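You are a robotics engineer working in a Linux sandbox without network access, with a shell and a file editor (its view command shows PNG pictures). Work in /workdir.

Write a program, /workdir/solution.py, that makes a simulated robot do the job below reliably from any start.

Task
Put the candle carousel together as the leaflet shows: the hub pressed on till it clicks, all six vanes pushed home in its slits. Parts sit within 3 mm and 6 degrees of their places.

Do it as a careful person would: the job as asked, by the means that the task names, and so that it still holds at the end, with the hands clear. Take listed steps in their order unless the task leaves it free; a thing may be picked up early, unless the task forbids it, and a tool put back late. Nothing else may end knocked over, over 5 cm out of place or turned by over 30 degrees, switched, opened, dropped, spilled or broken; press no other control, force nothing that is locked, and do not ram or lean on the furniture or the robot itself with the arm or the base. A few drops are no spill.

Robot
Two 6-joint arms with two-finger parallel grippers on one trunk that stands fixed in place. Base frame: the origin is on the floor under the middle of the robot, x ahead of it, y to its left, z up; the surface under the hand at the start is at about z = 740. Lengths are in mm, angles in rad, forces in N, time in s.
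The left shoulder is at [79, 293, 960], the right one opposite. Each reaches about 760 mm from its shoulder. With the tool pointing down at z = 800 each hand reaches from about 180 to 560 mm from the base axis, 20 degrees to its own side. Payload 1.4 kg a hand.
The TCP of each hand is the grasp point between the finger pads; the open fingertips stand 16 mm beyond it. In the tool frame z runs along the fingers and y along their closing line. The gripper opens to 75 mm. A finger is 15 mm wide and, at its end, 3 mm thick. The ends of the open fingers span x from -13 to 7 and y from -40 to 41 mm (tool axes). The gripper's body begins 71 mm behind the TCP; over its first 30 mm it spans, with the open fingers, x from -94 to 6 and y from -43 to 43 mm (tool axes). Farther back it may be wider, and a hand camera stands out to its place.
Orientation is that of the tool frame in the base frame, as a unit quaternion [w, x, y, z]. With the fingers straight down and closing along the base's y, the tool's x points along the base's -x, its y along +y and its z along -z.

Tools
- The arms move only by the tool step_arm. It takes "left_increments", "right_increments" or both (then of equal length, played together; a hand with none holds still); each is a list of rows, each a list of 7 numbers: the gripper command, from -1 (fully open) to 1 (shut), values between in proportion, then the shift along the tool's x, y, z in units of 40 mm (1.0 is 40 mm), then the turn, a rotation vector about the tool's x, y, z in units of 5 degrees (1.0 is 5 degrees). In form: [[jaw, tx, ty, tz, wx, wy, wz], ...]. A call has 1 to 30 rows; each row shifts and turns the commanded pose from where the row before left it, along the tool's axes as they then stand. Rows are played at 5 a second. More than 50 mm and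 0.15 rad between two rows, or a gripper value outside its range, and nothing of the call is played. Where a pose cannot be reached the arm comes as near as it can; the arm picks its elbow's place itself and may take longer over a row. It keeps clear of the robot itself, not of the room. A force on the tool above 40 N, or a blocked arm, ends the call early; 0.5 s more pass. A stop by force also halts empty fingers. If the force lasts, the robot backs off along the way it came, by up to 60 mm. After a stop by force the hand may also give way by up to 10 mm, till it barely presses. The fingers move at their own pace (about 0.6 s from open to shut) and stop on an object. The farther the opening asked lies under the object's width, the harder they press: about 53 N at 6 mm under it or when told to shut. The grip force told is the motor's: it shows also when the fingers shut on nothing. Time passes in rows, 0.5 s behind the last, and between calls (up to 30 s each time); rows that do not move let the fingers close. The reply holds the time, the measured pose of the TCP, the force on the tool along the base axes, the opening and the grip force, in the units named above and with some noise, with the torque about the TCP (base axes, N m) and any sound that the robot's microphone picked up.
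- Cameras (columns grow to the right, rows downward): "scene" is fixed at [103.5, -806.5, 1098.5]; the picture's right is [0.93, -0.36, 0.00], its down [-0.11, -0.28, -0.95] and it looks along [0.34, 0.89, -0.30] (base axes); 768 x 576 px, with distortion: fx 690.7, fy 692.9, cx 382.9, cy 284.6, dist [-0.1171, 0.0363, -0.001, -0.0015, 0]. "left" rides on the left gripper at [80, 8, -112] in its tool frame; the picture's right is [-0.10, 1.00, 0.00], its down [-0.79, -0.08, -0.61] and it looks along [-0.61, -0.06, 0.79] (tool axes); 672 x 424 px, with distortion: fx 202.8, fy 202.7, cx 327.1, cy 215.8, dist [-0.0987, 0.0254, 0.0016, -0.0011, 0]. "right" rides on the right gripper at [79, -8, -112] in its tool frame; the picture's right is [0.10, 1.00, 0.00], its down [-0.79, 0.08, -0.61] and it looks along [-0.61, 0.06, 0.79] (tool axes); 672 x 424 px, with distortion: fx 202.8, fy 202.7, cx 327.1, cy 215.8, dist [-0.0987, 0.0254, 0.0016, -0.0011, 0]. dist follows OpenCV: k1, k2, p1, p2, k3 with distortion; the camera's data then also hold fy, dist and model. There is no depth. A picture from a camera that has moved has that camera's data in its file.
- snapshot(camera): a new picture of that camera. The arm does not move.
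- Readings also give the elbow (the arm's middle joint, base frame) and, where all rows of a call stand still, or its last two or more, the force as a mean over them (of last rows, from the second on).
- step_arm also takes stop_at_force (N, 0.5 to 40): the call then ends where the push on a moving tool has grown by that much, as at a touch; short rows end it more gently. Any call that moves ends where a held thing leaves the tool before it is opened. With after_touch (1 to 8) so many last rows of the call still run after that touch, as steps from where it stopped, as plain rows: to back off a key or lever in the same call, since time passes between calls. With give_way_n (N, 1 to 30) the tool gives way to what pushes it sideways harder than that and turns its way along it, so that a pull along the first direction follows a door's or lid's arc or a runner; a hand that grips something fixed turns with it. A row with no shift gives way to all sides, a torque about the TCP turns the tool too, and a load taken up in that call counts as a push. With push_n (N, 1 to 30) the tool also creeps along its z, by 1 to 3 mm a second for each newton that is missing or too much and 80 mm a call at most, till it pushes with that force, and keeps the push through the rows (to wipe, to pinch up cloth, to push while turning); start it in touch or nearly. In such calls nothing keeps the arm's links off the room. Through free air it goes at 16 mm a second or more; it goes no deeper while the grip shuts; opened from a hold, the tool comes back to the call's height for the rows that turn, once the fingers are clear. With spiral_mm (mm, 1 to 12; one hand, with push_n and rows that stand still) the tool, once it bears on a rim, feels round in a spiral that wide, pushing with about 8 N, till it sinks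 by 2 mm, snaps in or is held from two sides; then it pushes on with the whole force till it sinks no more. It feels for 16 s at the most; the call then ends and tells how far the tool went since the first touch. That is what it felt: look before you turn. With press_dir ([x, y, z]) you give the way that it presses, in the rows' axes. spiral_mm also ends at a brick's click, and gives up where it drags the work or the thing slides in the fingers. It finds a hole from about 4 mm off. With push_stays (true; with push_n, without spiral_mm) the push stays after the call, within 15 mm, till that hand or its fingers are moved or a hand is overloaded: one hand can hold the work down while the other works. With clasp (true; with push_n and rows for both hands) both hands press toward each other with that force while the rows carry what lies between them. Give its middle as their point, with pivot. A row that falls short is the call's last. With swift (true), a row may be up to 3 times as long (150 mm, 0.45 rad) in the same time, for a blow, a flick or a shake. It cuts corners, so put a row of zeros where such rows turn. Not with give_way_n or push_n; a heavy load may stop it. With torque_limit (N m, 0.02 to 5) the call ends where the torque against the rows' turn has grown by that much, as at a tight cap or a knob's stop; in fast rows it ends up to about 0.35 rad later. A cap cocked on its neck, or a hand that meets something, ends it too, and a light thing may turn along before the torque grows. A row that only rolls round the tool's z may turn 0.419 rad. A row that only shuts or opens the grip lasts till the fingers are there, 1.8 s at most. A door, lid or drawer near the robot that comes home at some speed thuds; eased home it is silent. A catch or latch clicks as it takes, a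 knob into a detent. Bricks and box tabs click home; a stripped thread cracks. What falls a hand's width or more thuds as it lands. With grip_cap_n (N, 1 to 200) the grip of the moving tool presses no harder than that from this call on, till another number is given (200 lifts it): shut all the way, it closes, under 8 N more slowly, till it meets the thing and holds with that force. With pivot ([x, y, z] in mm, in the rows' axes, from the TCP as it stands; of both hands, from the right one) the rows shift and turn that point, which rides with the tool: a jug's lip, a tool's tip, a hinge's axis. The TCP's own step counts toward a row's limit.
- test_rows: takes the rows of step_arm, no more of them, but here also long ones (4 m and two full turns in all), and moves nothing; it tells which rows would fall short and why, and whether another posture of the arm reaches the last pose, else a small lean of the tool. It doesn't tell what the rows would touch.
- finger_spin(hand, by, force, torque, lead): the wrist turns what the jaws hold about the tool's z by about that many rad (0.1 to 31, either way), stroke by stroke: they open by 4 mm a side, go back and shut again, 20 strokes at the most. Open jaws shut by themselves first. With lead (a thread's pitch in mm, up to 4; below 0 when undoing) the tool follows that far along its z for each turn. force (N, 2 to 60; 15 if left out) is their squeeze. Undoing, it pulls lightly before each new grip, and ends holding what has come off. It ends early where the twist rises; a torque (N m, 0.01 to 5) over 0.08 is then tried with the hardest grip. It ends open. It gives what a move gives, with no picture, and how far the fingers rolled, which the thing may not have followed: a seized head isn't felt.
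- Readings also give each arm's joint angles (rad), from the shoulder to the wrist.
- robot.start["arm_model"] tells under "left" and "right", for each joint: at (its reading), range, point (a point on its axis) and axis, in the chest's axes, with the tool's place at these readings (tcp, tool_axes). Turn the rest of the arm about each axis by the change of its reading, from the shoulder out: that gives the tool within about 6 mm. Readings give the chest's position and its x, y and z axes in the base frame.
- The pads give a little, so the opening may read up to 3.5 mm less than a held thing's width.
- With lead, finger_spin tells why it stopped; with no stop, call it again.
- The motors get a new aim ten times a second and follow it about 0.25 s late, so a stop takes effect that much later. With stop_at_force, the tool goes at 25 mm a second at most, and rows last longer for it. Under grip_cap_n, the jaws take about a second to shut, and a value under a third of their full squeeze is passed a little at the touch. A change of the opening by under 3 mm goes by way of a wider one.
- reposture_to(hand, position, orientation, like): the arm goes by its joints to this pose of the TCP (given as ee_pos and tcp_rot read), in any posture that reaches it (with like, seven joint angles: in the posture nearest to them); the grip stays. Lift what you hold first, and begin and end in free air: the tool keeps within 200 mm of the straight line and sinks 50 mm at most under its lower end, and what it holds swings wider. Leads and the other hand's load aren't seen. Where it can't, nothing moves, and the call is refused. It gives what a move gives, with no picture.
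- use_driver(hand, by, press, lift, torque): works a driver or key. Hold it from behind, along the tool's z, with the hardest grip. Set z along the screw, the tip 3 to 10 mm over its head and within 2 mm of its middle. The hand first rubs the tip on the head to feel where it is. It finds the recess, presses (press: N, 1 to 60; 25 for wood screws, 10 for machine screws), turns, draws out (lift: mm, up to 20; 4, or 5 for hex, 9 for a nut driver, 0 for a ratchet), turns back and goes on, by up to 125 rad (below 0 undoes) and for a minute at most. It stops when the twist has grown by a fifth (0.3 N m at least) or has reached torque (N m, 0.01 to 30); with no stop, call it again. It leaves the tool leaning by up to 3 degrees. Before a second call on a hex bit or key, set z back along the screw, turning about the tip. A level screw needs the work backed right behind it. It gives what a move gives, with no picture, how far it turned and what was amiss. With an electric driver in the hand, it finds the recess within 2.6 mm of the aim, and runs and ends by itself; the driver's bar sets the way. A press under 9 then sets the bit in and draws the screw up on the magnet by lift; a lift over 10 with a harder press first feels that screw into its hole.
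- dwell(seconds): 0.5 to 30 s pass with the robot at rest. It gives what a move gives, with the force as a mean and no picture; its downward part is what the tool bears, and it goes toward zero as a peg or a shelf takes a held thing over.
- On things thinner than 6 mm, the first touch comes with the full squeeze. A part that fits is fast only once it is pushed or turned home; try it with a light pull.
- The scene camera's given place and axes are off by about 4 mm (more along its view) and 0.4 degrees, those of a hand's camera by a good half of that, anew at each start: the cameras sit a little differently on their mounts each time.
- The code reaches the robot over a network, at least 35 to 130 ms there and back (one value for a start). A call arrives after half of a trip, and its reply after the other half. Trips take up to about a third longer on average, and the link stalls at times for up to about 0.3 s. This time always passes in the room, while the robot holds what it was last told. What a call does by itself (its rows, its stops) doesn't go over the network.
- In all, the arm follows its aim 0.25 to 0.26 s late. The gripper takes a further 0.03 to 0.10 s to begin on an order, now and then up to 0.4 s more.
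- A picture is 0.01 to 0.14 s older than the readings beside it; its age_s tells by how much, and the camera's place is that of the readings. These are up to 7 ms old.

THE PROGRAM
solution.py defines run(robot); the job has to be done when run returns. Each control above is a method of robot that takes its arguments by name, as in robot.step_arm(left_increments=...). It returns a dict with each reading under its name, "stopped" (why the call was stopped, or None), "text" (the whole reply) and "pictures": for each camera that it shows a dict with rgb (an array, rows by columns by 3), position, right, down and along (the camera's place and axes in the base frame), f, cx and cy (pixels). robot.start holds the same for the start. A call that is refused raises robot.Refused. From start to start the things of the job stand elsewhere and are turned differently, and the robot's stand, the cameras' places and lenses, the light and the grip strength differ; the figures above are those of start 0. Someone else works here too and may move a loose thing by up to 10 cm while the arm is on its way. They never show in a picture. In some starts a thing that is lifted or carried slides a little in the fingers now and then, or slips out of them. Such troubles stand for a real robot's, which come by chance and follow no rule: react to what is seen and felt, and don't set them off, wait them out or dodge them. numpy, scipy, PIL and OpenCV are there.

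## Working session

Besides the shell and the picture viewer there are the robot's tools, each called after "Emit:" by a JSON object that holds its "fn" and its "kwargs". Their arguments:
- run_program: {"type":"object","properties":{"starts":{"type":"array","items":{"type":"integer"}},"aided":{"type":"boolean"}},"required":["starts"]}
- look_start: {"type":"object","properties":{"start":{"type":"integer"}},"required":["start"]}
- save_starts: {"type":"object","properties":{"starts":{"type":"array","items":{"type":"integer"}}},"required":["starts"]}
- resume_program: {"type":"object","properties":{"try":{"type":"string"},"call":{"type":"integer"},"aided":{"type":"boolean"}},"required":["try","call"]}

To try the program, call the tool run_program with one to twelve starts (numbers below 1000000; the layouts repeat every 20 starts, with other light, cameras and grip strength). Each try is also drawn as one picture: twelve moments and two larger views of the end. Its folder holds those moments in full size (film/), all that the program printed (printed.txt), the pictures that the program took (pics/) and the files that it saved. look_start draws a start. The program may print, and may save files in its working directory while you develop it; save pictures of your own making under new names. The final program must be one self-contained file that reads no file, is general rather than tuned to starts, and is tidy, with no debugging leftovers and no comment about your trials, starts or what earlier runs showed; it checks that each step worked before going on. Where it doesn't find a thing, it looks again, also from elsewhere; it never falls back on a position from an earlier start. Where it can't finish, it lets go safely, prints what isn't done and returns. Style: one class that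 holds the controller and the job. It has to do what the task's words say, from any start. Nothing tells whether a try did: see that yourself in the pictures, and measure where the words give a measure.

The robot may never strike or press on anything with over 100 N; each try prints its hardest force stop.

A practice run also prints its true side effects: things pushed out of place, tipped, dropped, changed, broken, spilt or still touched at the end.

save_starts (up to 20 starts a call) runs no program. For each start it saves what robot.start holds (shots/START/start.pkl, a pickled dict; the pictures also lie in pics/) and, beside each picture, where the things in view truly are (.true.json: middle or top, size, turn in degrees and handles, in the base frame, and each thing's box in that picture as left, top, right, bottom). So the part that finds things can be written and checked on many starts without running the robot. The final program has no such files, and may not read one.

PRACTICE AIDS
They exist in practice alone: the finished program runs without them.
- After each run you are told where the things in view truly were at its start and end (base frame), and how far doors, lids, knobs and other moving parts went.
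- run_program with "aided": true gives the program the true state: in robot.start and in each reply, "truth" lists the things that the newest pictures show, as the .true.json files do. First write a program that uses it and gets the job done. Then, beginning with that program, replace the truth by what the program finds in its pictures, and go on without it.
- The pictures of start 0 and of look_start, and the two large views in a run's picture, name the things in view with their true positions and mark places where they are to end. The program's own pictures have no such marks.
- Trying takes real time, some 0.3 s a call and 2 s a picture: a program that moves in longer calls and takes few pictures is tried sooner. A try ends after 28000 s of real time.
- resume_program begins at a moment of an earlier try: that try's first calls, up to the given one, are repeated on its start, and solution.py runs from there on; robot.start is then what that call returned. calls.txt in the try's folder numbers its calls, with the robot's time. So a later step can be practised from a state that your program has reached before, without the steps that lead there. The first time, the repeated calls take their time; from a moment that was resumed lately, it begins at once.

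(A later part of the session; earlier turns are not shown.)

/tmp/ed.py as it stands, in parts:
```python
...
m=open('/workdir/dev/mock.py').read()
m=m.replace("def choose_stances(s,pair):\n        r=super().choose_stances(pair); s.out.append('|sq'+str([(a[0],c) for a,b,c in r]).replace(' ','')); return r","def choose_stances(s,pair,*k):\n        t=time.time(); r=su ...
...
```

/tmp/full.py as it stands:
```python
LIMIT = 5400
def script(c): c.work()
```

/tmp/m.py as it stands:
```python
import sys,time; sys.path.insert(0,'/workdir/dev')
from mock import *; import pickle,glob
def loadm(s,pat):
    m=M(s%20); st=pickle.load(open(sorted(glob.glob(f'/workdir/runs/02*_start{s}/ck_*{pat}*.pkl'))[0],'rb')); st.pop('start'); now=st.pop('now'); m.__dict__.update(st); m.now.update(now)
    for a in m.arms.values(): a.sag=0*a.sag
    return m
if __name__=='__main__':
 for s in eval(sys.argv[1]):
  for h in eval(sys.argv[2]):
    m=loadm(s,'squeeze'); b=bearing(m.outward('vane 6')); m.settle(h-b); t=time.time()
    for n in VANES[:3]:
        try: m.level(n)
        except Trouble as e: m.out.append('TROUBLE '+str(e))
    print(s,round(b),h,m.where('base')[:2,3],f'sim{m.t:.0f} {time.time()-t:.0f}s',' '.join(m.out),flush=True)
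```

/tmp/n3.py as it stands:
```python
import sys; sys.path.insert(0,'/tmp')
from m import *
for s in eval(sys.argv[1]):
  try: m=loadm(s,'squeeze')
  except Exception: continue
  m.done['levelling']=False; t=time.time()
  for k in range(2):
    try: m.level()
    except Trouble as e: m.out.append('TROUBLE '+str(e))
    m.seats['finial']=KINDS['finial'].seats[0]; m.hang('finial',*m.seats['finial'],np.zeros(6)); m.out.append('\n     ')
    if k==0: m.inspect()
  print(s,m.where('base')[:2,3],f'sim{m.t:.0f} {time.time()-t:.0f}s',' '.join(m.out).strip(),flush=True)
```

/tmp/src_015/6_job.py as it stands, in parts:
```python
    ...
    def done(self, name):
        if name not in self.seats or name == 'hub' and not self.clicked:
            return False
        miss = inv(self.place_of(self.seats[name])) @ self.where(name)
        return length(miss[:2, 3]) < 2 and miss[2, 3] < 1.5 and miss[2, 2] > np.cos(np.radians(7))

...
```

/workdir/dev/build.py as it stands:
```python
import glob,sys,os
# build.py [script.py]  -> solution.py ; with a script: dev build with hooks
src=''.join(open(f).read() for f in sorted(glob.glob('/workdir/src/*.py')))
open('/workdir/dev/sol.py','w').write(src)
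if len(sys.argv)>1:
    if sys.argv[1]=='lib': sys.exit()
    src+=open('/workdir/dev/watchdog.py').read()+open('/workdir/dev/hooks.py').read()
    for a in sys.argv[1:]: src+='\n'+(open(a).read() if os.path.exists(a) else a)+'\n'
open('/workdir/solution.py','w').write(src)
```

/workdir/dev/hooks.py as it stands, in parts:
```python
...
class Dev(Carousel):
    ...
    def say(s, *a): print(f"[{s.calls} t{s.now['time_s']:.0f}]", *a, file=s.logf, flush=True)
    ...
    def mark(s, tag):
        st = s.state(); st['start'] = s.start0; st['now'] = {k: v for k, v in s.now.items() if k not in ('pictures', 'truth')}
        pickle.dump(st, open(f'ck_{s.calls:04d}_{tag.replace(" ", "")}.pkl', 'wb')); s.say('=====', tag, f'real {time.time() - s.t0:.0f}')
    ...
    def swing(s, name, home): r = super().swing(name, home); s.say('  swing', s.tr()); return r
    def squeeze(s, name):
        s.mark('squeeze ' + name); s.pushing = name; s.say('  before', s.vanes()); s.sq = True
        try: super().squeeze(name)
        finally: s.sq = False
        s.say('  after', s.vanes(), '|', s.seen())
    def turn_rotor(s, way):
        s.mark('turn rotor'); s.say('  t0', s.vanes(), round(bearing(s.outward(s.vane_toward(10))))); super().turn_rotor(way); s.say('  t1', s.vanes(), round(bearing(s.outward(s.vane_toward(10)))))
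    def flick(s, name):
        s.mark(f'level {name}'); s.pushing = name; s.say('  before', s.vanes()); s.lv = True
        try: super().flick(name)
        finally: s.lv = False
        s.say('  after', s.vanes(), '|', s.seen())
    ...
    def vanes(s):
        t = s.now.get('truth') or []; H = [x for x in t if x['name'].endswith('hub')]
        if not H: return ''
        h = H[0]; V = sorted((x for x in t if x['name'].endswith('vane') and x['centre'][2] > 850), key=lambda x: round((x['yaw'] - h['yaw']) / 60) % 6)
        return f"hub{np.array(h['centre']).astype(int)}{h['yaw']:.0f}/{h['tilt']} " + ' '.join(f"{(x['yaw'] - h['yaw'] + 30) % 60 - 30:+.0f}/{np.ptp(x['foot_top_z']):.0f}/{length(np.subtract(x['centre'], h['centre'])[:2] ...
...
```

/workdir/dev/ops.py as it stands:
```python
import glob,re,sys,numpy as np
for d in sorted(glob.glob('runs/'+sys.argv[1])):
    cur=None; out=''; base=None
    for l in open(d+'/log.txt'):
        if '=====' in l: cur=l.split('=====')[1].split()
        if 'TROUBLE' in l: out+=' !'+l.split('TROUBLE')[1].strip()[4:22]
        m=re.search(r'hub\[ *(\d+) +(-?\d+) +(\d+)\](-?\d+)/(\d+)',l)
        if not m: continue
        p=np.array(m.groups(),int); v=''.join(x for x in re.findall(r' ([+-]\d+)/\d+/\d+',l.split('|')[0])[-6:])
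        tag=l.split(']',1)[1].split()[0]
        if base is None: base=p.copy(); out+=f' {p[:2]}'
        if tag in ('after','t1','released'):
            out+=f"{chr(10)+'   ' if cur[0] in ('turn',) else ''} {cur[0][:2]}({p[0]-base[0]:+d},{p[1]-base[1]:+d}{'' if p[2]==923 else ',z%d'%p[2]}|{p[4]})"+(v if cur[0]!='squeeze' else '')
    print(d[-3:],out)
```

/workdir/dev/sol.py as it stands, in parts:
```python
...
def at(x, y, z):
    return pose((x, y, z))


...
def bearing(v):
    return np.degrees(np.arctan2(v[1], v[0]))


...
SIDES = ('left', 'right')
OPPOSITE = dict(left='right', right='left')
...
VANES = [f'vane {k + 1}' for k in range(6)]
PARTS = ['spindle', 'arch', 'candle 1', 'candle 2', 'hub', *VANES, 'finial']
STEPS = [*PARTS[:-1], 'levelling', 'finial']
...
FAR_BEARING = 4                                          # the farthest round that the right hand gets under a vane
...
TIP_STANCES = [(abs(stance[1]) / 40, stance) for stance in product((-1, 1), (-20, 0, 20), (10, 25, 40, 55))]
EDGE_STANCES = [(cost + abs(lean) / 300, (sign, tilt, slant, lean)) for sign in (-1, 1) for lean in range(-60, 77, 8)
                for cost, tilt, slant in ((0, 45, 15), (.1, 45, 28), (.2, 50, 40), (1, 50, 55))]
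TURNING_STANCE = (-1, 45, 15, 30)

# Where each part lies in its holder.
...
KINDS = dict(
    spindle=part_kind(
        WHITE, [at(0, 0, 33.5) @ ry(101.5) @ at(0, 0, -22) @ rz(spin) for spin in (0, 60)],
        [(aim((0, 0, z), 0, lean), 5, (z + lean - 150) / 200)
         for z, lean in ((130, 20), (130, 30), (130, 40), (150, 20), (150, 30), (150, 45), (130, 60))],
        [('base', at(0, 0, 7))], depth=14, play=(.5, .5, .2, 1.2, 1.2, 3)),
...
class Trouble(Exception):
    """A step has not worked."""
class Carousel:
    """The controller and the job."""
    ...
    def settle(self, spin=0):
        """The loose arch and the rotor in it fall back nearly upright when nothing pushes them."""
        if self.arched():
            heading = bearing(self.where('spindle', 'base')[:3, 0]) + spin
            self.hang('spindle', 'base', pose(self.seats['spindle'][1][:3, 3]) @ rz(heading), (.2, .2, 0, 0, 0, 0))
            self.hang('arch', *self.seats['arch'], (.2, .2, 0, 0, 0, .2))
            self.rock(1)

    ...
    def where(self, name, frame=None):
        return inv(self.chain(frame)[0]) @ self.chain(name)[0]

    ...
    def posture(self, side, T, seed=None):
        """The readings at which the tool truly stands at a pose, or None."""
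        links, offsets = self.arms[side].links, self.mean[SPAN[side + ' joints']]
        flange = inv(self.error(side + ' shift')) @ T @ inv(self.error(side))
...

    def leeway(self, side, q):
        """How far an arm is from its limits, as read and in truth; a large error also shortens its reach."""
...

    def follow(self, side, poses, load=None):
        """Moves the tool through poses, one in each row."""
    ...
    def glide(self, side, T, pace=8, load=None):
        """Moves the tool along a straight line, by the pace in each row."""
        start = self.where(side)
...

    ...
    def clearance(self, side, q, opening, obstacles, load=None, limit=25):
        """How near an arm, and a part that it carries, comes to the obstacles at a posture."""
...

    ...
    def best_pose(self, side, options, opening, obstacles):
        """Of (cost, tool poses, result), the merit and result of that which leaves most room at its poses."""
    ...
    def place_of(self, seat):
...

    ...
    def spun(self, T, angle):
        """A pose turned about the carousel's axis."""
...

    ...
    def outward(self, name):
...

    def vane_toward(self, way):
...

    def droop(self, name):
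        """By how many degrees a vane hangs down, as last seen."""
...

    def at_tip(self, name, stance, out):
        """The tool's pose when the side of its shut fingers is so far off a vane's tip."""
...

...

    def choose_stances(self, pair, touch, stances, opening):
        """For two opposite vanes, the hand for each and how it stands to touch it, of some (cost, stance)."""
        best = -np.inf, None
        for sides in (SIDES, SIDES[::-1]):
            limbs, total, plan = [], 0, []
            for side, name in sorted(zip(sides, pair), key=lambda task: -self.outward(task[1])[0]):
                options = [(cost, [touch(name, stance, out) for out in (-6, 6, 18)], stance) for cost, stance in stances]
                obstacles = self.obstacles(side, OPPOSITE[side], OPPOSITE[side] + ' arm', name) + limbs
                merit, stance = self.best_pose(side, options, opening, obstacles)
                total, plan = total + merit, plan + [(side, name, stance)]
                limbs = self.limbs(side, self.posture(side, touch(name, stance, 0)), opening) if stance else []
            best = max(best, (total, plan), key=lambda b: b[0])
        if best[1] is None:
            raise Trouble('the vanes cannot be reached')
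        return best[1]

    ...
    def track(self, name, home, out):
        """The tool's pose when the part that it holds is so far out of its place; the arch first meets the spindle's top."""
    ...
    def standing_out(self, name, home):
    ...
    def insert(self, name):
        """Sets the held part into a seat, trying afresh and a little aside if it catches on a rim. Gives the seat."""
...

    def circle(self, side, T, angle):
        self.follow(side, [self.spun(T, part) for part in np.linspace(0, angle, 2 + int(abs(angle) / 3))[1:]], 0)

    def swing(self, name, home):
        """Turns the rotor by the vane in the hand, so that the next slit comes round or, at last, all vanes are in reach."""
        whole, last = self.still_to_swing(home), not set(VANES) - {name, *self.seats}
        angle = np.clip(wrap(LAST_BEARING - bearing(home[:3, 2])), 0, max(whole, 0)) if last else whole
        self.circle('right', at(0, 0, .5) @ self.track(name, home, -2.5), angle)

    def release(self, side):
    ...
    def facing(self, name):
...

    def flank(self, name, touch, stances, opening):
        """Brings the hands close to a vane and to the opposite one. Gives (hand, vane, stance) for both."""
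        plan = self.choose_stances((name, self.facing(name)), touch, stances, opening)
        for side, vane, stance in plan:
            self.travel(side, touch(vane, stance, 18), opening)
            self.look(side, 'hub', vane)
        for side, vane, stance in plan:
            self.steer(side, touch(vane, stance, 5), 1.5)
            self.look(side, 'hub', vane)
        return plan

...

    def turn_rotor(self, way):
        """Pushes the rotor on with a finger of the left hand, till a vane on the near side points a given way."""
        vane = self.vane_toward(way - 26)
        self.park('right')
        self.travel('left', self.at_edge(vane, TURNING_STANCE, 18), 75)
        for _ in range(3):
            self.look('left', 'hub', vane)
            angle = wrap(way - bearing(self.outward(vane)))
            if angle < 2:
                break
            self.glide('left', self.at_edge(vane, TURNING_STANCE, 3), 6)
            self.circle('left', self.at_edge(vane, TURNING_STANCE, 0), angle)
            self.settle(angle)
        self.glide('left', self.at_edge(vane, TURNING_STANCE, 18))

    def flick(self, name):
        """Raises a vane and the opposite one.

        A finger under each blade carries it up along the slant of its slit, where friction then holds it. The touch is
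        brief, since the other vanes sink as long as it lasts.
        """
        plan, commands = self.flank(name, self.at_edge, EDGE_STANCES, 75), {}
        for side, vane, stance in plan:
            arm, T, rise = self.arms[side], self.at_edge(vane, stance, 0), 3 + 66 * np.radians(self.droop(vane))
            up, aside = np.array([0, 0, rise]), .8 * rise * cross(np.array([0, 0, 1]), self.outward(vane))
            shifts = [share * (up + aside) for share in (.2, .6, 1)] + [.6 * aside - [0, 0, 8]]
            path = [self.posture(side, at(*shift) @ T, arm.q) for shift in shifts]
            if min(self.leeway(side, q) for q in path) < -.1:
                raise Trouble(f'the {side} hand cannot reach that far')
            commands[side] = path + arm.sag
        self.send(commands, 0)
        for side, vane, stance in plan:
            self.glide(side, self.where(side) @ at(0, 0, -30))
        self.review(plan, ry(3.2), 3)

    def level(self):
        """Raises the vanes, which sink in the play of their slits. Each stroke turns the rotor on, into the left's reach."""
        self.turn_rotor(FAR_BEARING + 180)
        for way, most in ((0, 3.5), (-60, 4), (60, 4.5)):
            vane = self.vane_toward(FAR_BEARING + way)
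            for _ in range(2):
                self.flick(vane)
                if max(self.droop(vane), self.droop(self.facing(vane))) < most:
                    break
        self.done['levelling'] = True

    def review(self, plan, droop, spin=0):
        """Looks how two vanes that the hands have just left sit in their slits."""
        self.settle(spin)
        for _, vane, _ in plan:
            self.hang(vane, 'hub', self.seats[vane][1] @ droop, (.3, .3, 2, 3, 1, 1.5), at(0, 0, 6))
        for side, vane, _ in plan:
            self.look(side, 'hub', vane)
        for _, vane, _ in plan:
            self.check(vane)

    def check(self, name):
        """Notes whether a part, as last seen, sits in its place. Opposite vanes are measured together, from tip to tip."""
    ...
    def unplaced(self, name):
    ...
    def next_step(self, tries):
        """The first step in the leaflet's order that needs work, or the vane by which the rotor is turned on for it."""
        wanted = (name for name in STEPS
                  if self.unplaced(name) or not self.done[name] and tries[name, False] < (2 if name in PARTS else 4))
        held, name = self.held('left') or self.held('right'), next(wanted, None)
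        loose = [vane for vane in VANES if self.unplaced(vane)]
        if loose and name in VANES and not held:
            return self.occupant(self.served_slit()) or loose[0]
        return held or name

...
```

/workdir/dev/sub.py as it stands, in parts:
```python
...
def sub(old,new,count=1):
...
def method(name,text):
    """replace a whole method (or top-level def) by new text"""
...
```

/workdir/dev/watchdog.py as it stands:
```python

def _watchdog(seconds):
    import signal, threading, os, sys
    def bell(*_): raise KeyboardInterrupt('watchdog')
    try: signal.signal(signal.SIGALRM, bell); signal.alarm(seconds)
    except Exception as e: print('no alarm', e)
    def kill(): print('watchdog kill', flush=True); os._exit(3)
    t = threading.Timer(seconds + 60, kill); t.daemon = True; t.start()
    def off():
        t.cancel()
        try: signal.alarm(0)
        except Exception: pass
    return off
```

```bash
cd /workdir; cat > /tmp/e24.py <<'E'
import sys; sys.path.insert(0,'/workdir/dev')
from sub import *
method('turn_rotor','')
sub('''TURNING_STANCE = (-1, 45, 15, 30)
''','')
sub('''[(cost + abs(lean) / 300, (sign, tilt, slant, lean)) for sign in (-1, 1) for lean in range(-60, 77, 8)
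''','''[(cost + abs(lean - 20) / 300, (sign, tilt, slant, lean)) for sign in (-1, 1) for lean in range(-60, 77, 8)
''')
method('choose_stances','''
    def choose_stances(self, pair, touch, stances, opening, angle):
        """For two opposite vanes, the hand for each and how it stands to touch it and to go round with it by an angle."""
        best = -np.inf, None
        for sides in (SIDES, SIDES[::-1]):
            limbs, total, plan = [], 0, []
            for side, name in sorted(zip(sides, pair), key=lambda task: -self.outward(task[1])[0]):
                options = [(cost, [touch(name, stance, out) for out in (18, 6, -6)], stance) for cost, stance in stances
                           if self.leeway(side, self.posture(side, self.spun(touch(name, stance, 12), angle))) > .06]
                obstacles = self.obstacles(side, OPPOSITE[side], OPPOSITE[side] + ' arm', name) + limbs
                merit, stance = self.best_pose(side, options, opening, obstacles)
                total, plan = total + merit, plan + [(side, name, stance)]
                limbs = self.limbs(side, self.posture(side, touch(name, stance, 18)), opening) if stance else []
            best = max(best, (total, plan), key=lambda b: b[0])
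        if best[1] is None:
            raise Trouble('the vanes cannot be reached')
        return best[1]
''')
sub('def flank(self, name, touch, stances, opening):','def flank(self, name, touch, stances, opening, angle=0):')
sub('self.facing(name)), touch, stances, opening)','self.facing(name)), touch, stances, opening, angle)')
method('squeeze','''
    def squeeze(self, name, angle=0):
        """Pushes a vane and the opposite one home between the fingertips of both hands, rights the rotor and turns it."""
        plan, self.done['levelling'] = self.flank(name, self.at_tip, TIP_STANCES, 0, angle), False
        lean = (self.where('hub') - self.where('base'))[:3, 3] @ self.outward(name) * self.outward(name)
        turning = [(-1.5, 0, 1, spin) for spin in np.linspace(0, angle, 1 + int(np.ceil(abs(angle) / 10)))[1:]]
        for out, force, share, spin in ((-2, 0, .5, 0), (-2, 2, 1, 0), *turning, (0, 0, 1, angle), (5, 0, 1, angle)):
            goals = {}
            for side, vane, stance in plan:
                T = self.at_tip(vane, stance, out - self.standing_out(vane, self.place_of(self.seats[vane])))
                goals[side] = self.spun(at(*-share * lean) @ T, spin), -force * self.outward(vane)
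            self.ease(goals, 8)
        self.settle(angle)
        for side, vane, stance in plan:
            self.glide(side, at(*13 * self.outward(vane)) @ self.where(side))
        self.review(plan, KINDS['vane'].droop)
''')
sub('''    def flick(self, name):
        """Raises a vane and the opposite one.
''','''    def flick(self, name, height):
        """Raises a vane and the opposite one, with a stroke to some height over their level.
''')
sub("0), 3 + 66 *","0), height + 66 *")
method('level','''
    def level(self):
        """Raises the vanes, which sink in the play of their slits, as long as they are home and the rotor is upright.

        The right hand begins as far round as it can; each stroke turns the rotor on, into the left hand's reach.
        """
        vane = self.vane_toward(FAR_BEARING - 60)
        angle = FAR_BEARING - 60 - bearing(self.outward(vane))
        if abs(angle) > 3:
            self.squeeze(vane, angle)
        for way, height, most in ((0, 4.5, 3.3), (-60, 3.6, 4), (60, 2.8, 4.5)):
            vane = self.vane_toward(FAR_BEARING + way)
            for extra in (0, .7):
                if not all(self.done[name] for name in ('spindle', *VANES)):
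                    return
                self.flick(vane, height + extra)
                if max(self.droop(vane), self.droop(self.facing(vane))) < most:
                    break
        self.done['levelling'] = True
''')
sub('''        for _, vane, _ in plan:
            self.check(vane)
''','''        for name in ('spindle', *(vane for _, vane, _ in plan)):
            self.check(name)
''')
sub('''have just left sit in their slits."""''','''have just left sit in their slits, and how the rotor stands."""''')
sub('''        wanted = (name for name in STEPS
                  if self.unplaced(name) or not self.done[name] and tries[name, False] < (2 if name in PARTS else 4))
''','''        wanted = (name for name in STEPS if self.unplaced(name) or not self.done[name] and tries[name, False] < 4)
''')
sub('''    def circle(self, side, T, angle):
        self.follow(side, [self.spun(T, part) for part in np.linspace(0, angle, 2 + int(abs(angle) / 3))[1:]], 0)

''','')
sub('''        self.circle('right', at(0, 0, .5) @ self.track(name, home, -2.5), angle)
''','''        spins = np.linspace(0, angle, 2 + int(abs(angle) / 3))[1:]
        self.follow('right', [self.spun(at(0, 0, .5) @ self.track(name, home, -2.5), spin) for spin in spins], 0)
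''')
sub('''    def turn_rotor(s, way):
        s.mark('turn rotor'); s.say('  t0', s.vanes(), round(bearing(s.outward(s.vane_toward(10))))); super().turn_rotor(way); s.say('  t1', s.vanes(), round(bearing(s.outward(s.vane_toward(10)))))
    def flick(s, name):''','''    def flick(s, name, h):''')
sub('super().flick(name)','super().flick(name, h)')
sub('''def squeeze(s, name):
        s.mark('squeeze ' + name)''','''def squeeze(s, name, angle=0):
        s.mark(('turn ' if angle else 'squeeze ') + name)''')
sub('super().squeeze(name)','super().squeeze(name, angle)')
E
python3 /tmp/e24.py; python3 dev/build.py lib; python3 - <<'E'
s=open('/tmp/n3.py').read()
s=s.replace("from m import *","""from m import *
def ease(s,goals,rows):
    Carousel.ease(s,goals,rows)
    s.low=min(s.low,s.clearance('left',s.arms['left'].q,0,s.limbs('right',s.arms['right'].q,0),limit=60)); s.lw=min(getattr(s,'lw',9),*(s.leeway(k,s.arms[k].q) for k in SIDES))
M.ease=ease""").replace("m.done['levelling']=False;","m.done=dict.fromkeys(STEPS,True);").replace("f'sim{m.t:.0f}","f'gap{m.low:.0f} lw{m.lw:.2f} sim{m.t:.0f}")
open('/tmp/n3.py','w').write(s)
E
export OMP_NUM_THREADS=1; python3 /tmp/n3.py 'range(150,160)' > /tmp/o1 2>&1 & python3 /tmp/n3.py 'range(160,170)' > /tmp/o2 2>&1;  wait; cat /tmp/o1 /tmp/o2 | grep -c TROUBLE; cat /tmp/o1 /tmp/o2 | grep -o "^1.. .*sim[0-9]* [0-9]*s" | tr '\n' ';'; cat /tmp/o1 /tmp/o2 | grep -oE "\([lr],-?[0-9]+,\([-0-9,]*\)" | sed -E 's/\(([lr]),(-?[0-9]*)[0-9],/\1 \2x /' | sort | uniq -c; tail -n 3 /tmp/o1 | cut -c1-500
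```

```text
0
150 [463.  41.] gap60 lw0.56 sim193 15s;151 [385.  48.] gap60 lw0.64 sim229 12s;152 [437.  71.] gap60 lw0.51 sim227 12s;153 [436.  11.] gap60 lw0.54 sim191 11s;154 [432.  53.] gap60 lw0.31 sim228 12s;155 [431.  40.] gap60 lw0.51 sim231 11s;156 [393.  62.] gap60 lw0.59 sim230 11s;157 [434.   7.] gap60 lw0.51 sim195 12s;158 [470.  57.] gap60 lw0.42 sim189 11s;159 [443.  29.] gap60 lw0.41 sim227 11s;160 [413.  28.] gap60 lw0.07 sim241 13s;161 [467.  34.] gap60 lw0.42 sim236 13s;162 [432.  55.] gap60 lw0.45 sim236 12s;163 [448.  45.] gap60 lw0.53 sim237 11s;164 [441.  86.] gap60 lw0.58 sim236 12s;165 [400.  79.] gap60 lw0.49 sim234 11s;166 [427.  57.] gap60 lw0.51 sim236 12s;167 [446.  61.] gap60 lw0.57 sim235 12s;168 [406.  28.] gap60 lw0.13 sim247 12s;169 [397.  32.] gap60 lw0.10 sim243 12s;      6 l -17x (-1,45,15,20)
     31 l -17x (-1,45,15,28)
      1 l -17x (-1,45,28,20)
      2 l -17x (1,45,15,20)
      2 l 12x (-1,0,10)
     40 l 12x (-1,45,15,28)
     24 l 13x (-1,0,10)
      7 l 14x (-1,0,10)
      2 l 14x (1,0,10)
      1 l 15x (1,0,10)
      1 l 6x (-1,50,40,60)
      1 l 6x (-1,50,40,68)
      1 l 7x (-1,50,40,52)
     16 l 7x (-1,50,40,60)
     21 l 7x (-1,50,40,68)
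      2 r -10x (-1,45,15,28)
     38 r -11x (-1,45,15,28)
      2 r -3x (1,0,25)
      5 r -3x (1,0,40)
      3 r -3x (1,0,55)
     14 r -4x (1,0,25)
      9 r -4x (1,0,40)
      3 r -5x (1,0,25)
      1 r -5x (1,45,15,12)
     39 r -5x (1,45,15,20)
      6 r x (1,45,15,-12)
     15 r x (1,45,15,-20)
      2 r x (1,45,28,-28)
      1 r x (1,45,28,-44)
      3 r x (1,50,40,-36)
     12 r x (1,50,40,-44)
      1 r x (1,50,40,-52)
      P P |[(r,-48,(1,0,40),0.42),(l,132,(-1,0,10),0.63)]0s |[(r,4,(1,45,28,-44),0.38),(l,-176,(-1,45,28,20),0.77)]2s |[(r,-53,(1,45,15,12),0.48),(l,127,(-1,45,15,28),0.64)]1s |[(l,70,(-1,50,40,68),0.21),(r,-110,(-1,45,15,28),0.99)]1s
159 [443.  29.] gap60 lw0.41 sim227 11s |[(r,-52,(1,0,25),0.58),(l,128,(-1,0,10),0.52)]0s |[(r,4,(1,45,15,-20),0.32),(l,-176,(-1,45,15,28),0.8)]1s |[(r,-53,(1,45,15,20),0.79),(l,127,(-1,45,15,28),0.67)]1s |[(l,70,(-1,50,40,68),0.25),(r,-110,(-1,45,15,28),0.82)]1s 
      P P |[(r,-47,(1,0,25),0.41),(l,133,(-1,0,10),0.52)]0s |[(r,4,(1,45,15,-20),0.26),(l,-176,(-1,45,15,28),0.82)]1s |[(r,-53,(1,45,15,20),0.79),(l,127,(-1,45,15,28),0.67)]1s |[(l,70,(-1,50,40,68),0.25),(r,-110,(-1,45,15,28),0.83)]1s
```

```bash
cd /workdir; python3 - <<'E'
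import sys; sys.path.insert(0,'/workdir/dev')
from sub import *
sub('vane = self.vane_toward(FAR_BEARING - 60)','vane = self.vane_toward(FAR_BEARING - 72)')
s=open('/tmp/n3.py').read().replace("t=time.time()\n","t=time.time(); m.settle(-90-bearing(m.outward('vane 6')))\n",1); open('/tmp/n3.py','w').write(s)
E
python3 dev/build.py lib; export OMP_NUM_THREADS=1; python3 /tmp/n3.py 'range(150,160)' > /tmp/o1 2>&1 & python3 /tmp/n3.py 'range(160,170)' > /tmp/o2 2>&1;  wait; cat /tmp/o1 /tmp/o2 | grep -c TROUBLE; cat /tmp/o1 /tmp/o2 | grep -o "^1.. .*sim[0-9]* [0-9]*s |[^|]*" | cut -c1-130; for s in 170 171 172 173 174 175 176 177 178 179 180 181; do echo $s $(for k in spindle arch candle hub vane finial; do grep -c "watch $k" runs/023_start$s/log.txt; done); done
```

```text
0
150 [463.  41.] gap60 lw0.56 sim239 12s |[(r,-90,(1,0,40),1.22),(l,90,(-1,0,55),0.82)]0s 
151 [385.  48.] gap60 lw0.28 sim241 11s |[(r,-90,(1,0,10),0.59),(l,90,(-1,0,55),0.53)]0s 
152 [437.  71.] gap60 lw0.59 sim241 12s |[(r,-90,(1,0,25),0.86),(l,90,(-1,0,55),0.62)]0s 
153 [436.  11.] gap60 lw0.47 sim243 12s |[(l,90,(-1,0,40),0.88),(r,-90,(1,0,25),0.9)]0s P 
154 [432.  53.] gap60 lw0.31 sim238 12s |[(r,-90,(1,0,25),0.85),(l,90,(-1,0,40),0.97)]0s 
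155 [431.  40.] gap60 lw0.51 sim238 12s |[(l,90,(-1,0,40),0.93),(r,-90,(1,0,25),0.89)]0s 
156 [393.  62.] gap60 lw0.23 sim238 11s |[(l,90,(-1,0,25),0.96),(r,-90,(1,0,10),0.57)]0s 
157 [434.   7.] gap60 lw0.57 sim239 12s |[(r,-90,(1,0,25),0.91),(l,90,(-1,0,40),1.0)]0s 
158 [470.  57.] gap60 lw0.40 sim241 11s |[(l,90,(-1,0,55),0.77),(r,-90,(1,0,40),1.05)]0s 
159 [443.  29.] gap60 lw0.41 sim241 11s |[(l,90,(-1,0,55),0.83),(r,-90,(1,0,25),0.89)]0s P 
160 [413.  28.] gap60 lw0.58 sim237 12s |[(l,90,(-1,0,10),0.58),(r,-90,(1,0,25),0.9)]0s 
161 [467.  34.] gap60 lw0.38 sim240 12s |[(l,90,(-1,0,55),0.83),(r,-90,(1,0,25),0.83)]0s 
162 [432.  55.] gap60 lw0.34 sim239 11s |[(l,90,(-1,0,40),0.81),(r,-90,(1,0,25),0.78)]0s 
163 [448.  45.] gap60 lw0.32 sim239 12s |[(l,90,(-1,0,40),1.0),(r,-90,(1,0,25),0.8)]0s 
164 [441.  86.] gap60 lw0.14 sim241 11s |[(r,-90,(1,0,25),0.75),(l,90,(-1,0,55),0.65)]0s 
165 [400.  79.] gap60 lw0.57 sim238 12s |[(r,-90,(1,0,25),0.86),(l,90,(-1,0,40),0.74)]0s 
166 [427.  57.] gap60 lw0.35 sim241 12s |[(l,90,(-1,0,55),0.64),(r,-90,(1,0,25),0.76)]0s 
167 [446.  61.] gap60 lw0.50 sim242 12s |[(l,90,(-1,0,55),0.72),(r,-90,(1,0,25),0.84)]0s 
168 [406.  28.] gap60 lw0.25 sim252 11s |[(l,90,(-1,0,25),0.95),(r,-90,(1,0,10),0.57)]0s 
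169 [397.  32.] gap60 lw0.33 sim239 11s |[(l,90,(-1,0,25),0.96),(r,-90,(1,0,10),0.61)]0s 
170 1 2 2 1 16 1
171 1 2 2 1 14 0
172 1 2 2 1 17 2
173 1 2 2 1 17 1
174 1 2 2 1 13 1
175 1 2 2 1 14 0
176 1 2 2 1 15 1
177 1 2 2 1 14 1
178 1 2 2 1 14 1
179 1 2 2 1 13 1
180 1 2 2 1 12 1
181 1 2 2 1 14 1
```

```bash
cd /workdir
rm -rf /tmp/src_024; cp -r src /tmp/src_024; printf 'LIMIT = 2200\ndef script(c): c.work()\n' > /tmp/full.py; python3 dev/build.py /tmp/full.py; python3 -c "import ast;ast.parse(open('solution.py').read())"; OMP_NUM_THREADS=1 python3 dev/mock.py '[4]' | cut -c1-100
```

```text
The carousel is together.
4 31s sim750 |sp  w227@-92^13 l-30/20m1.0 |ar  w198@-167^8 l-90/30m0.6 |ca  P w236@-115^12 l-35/45m1
```

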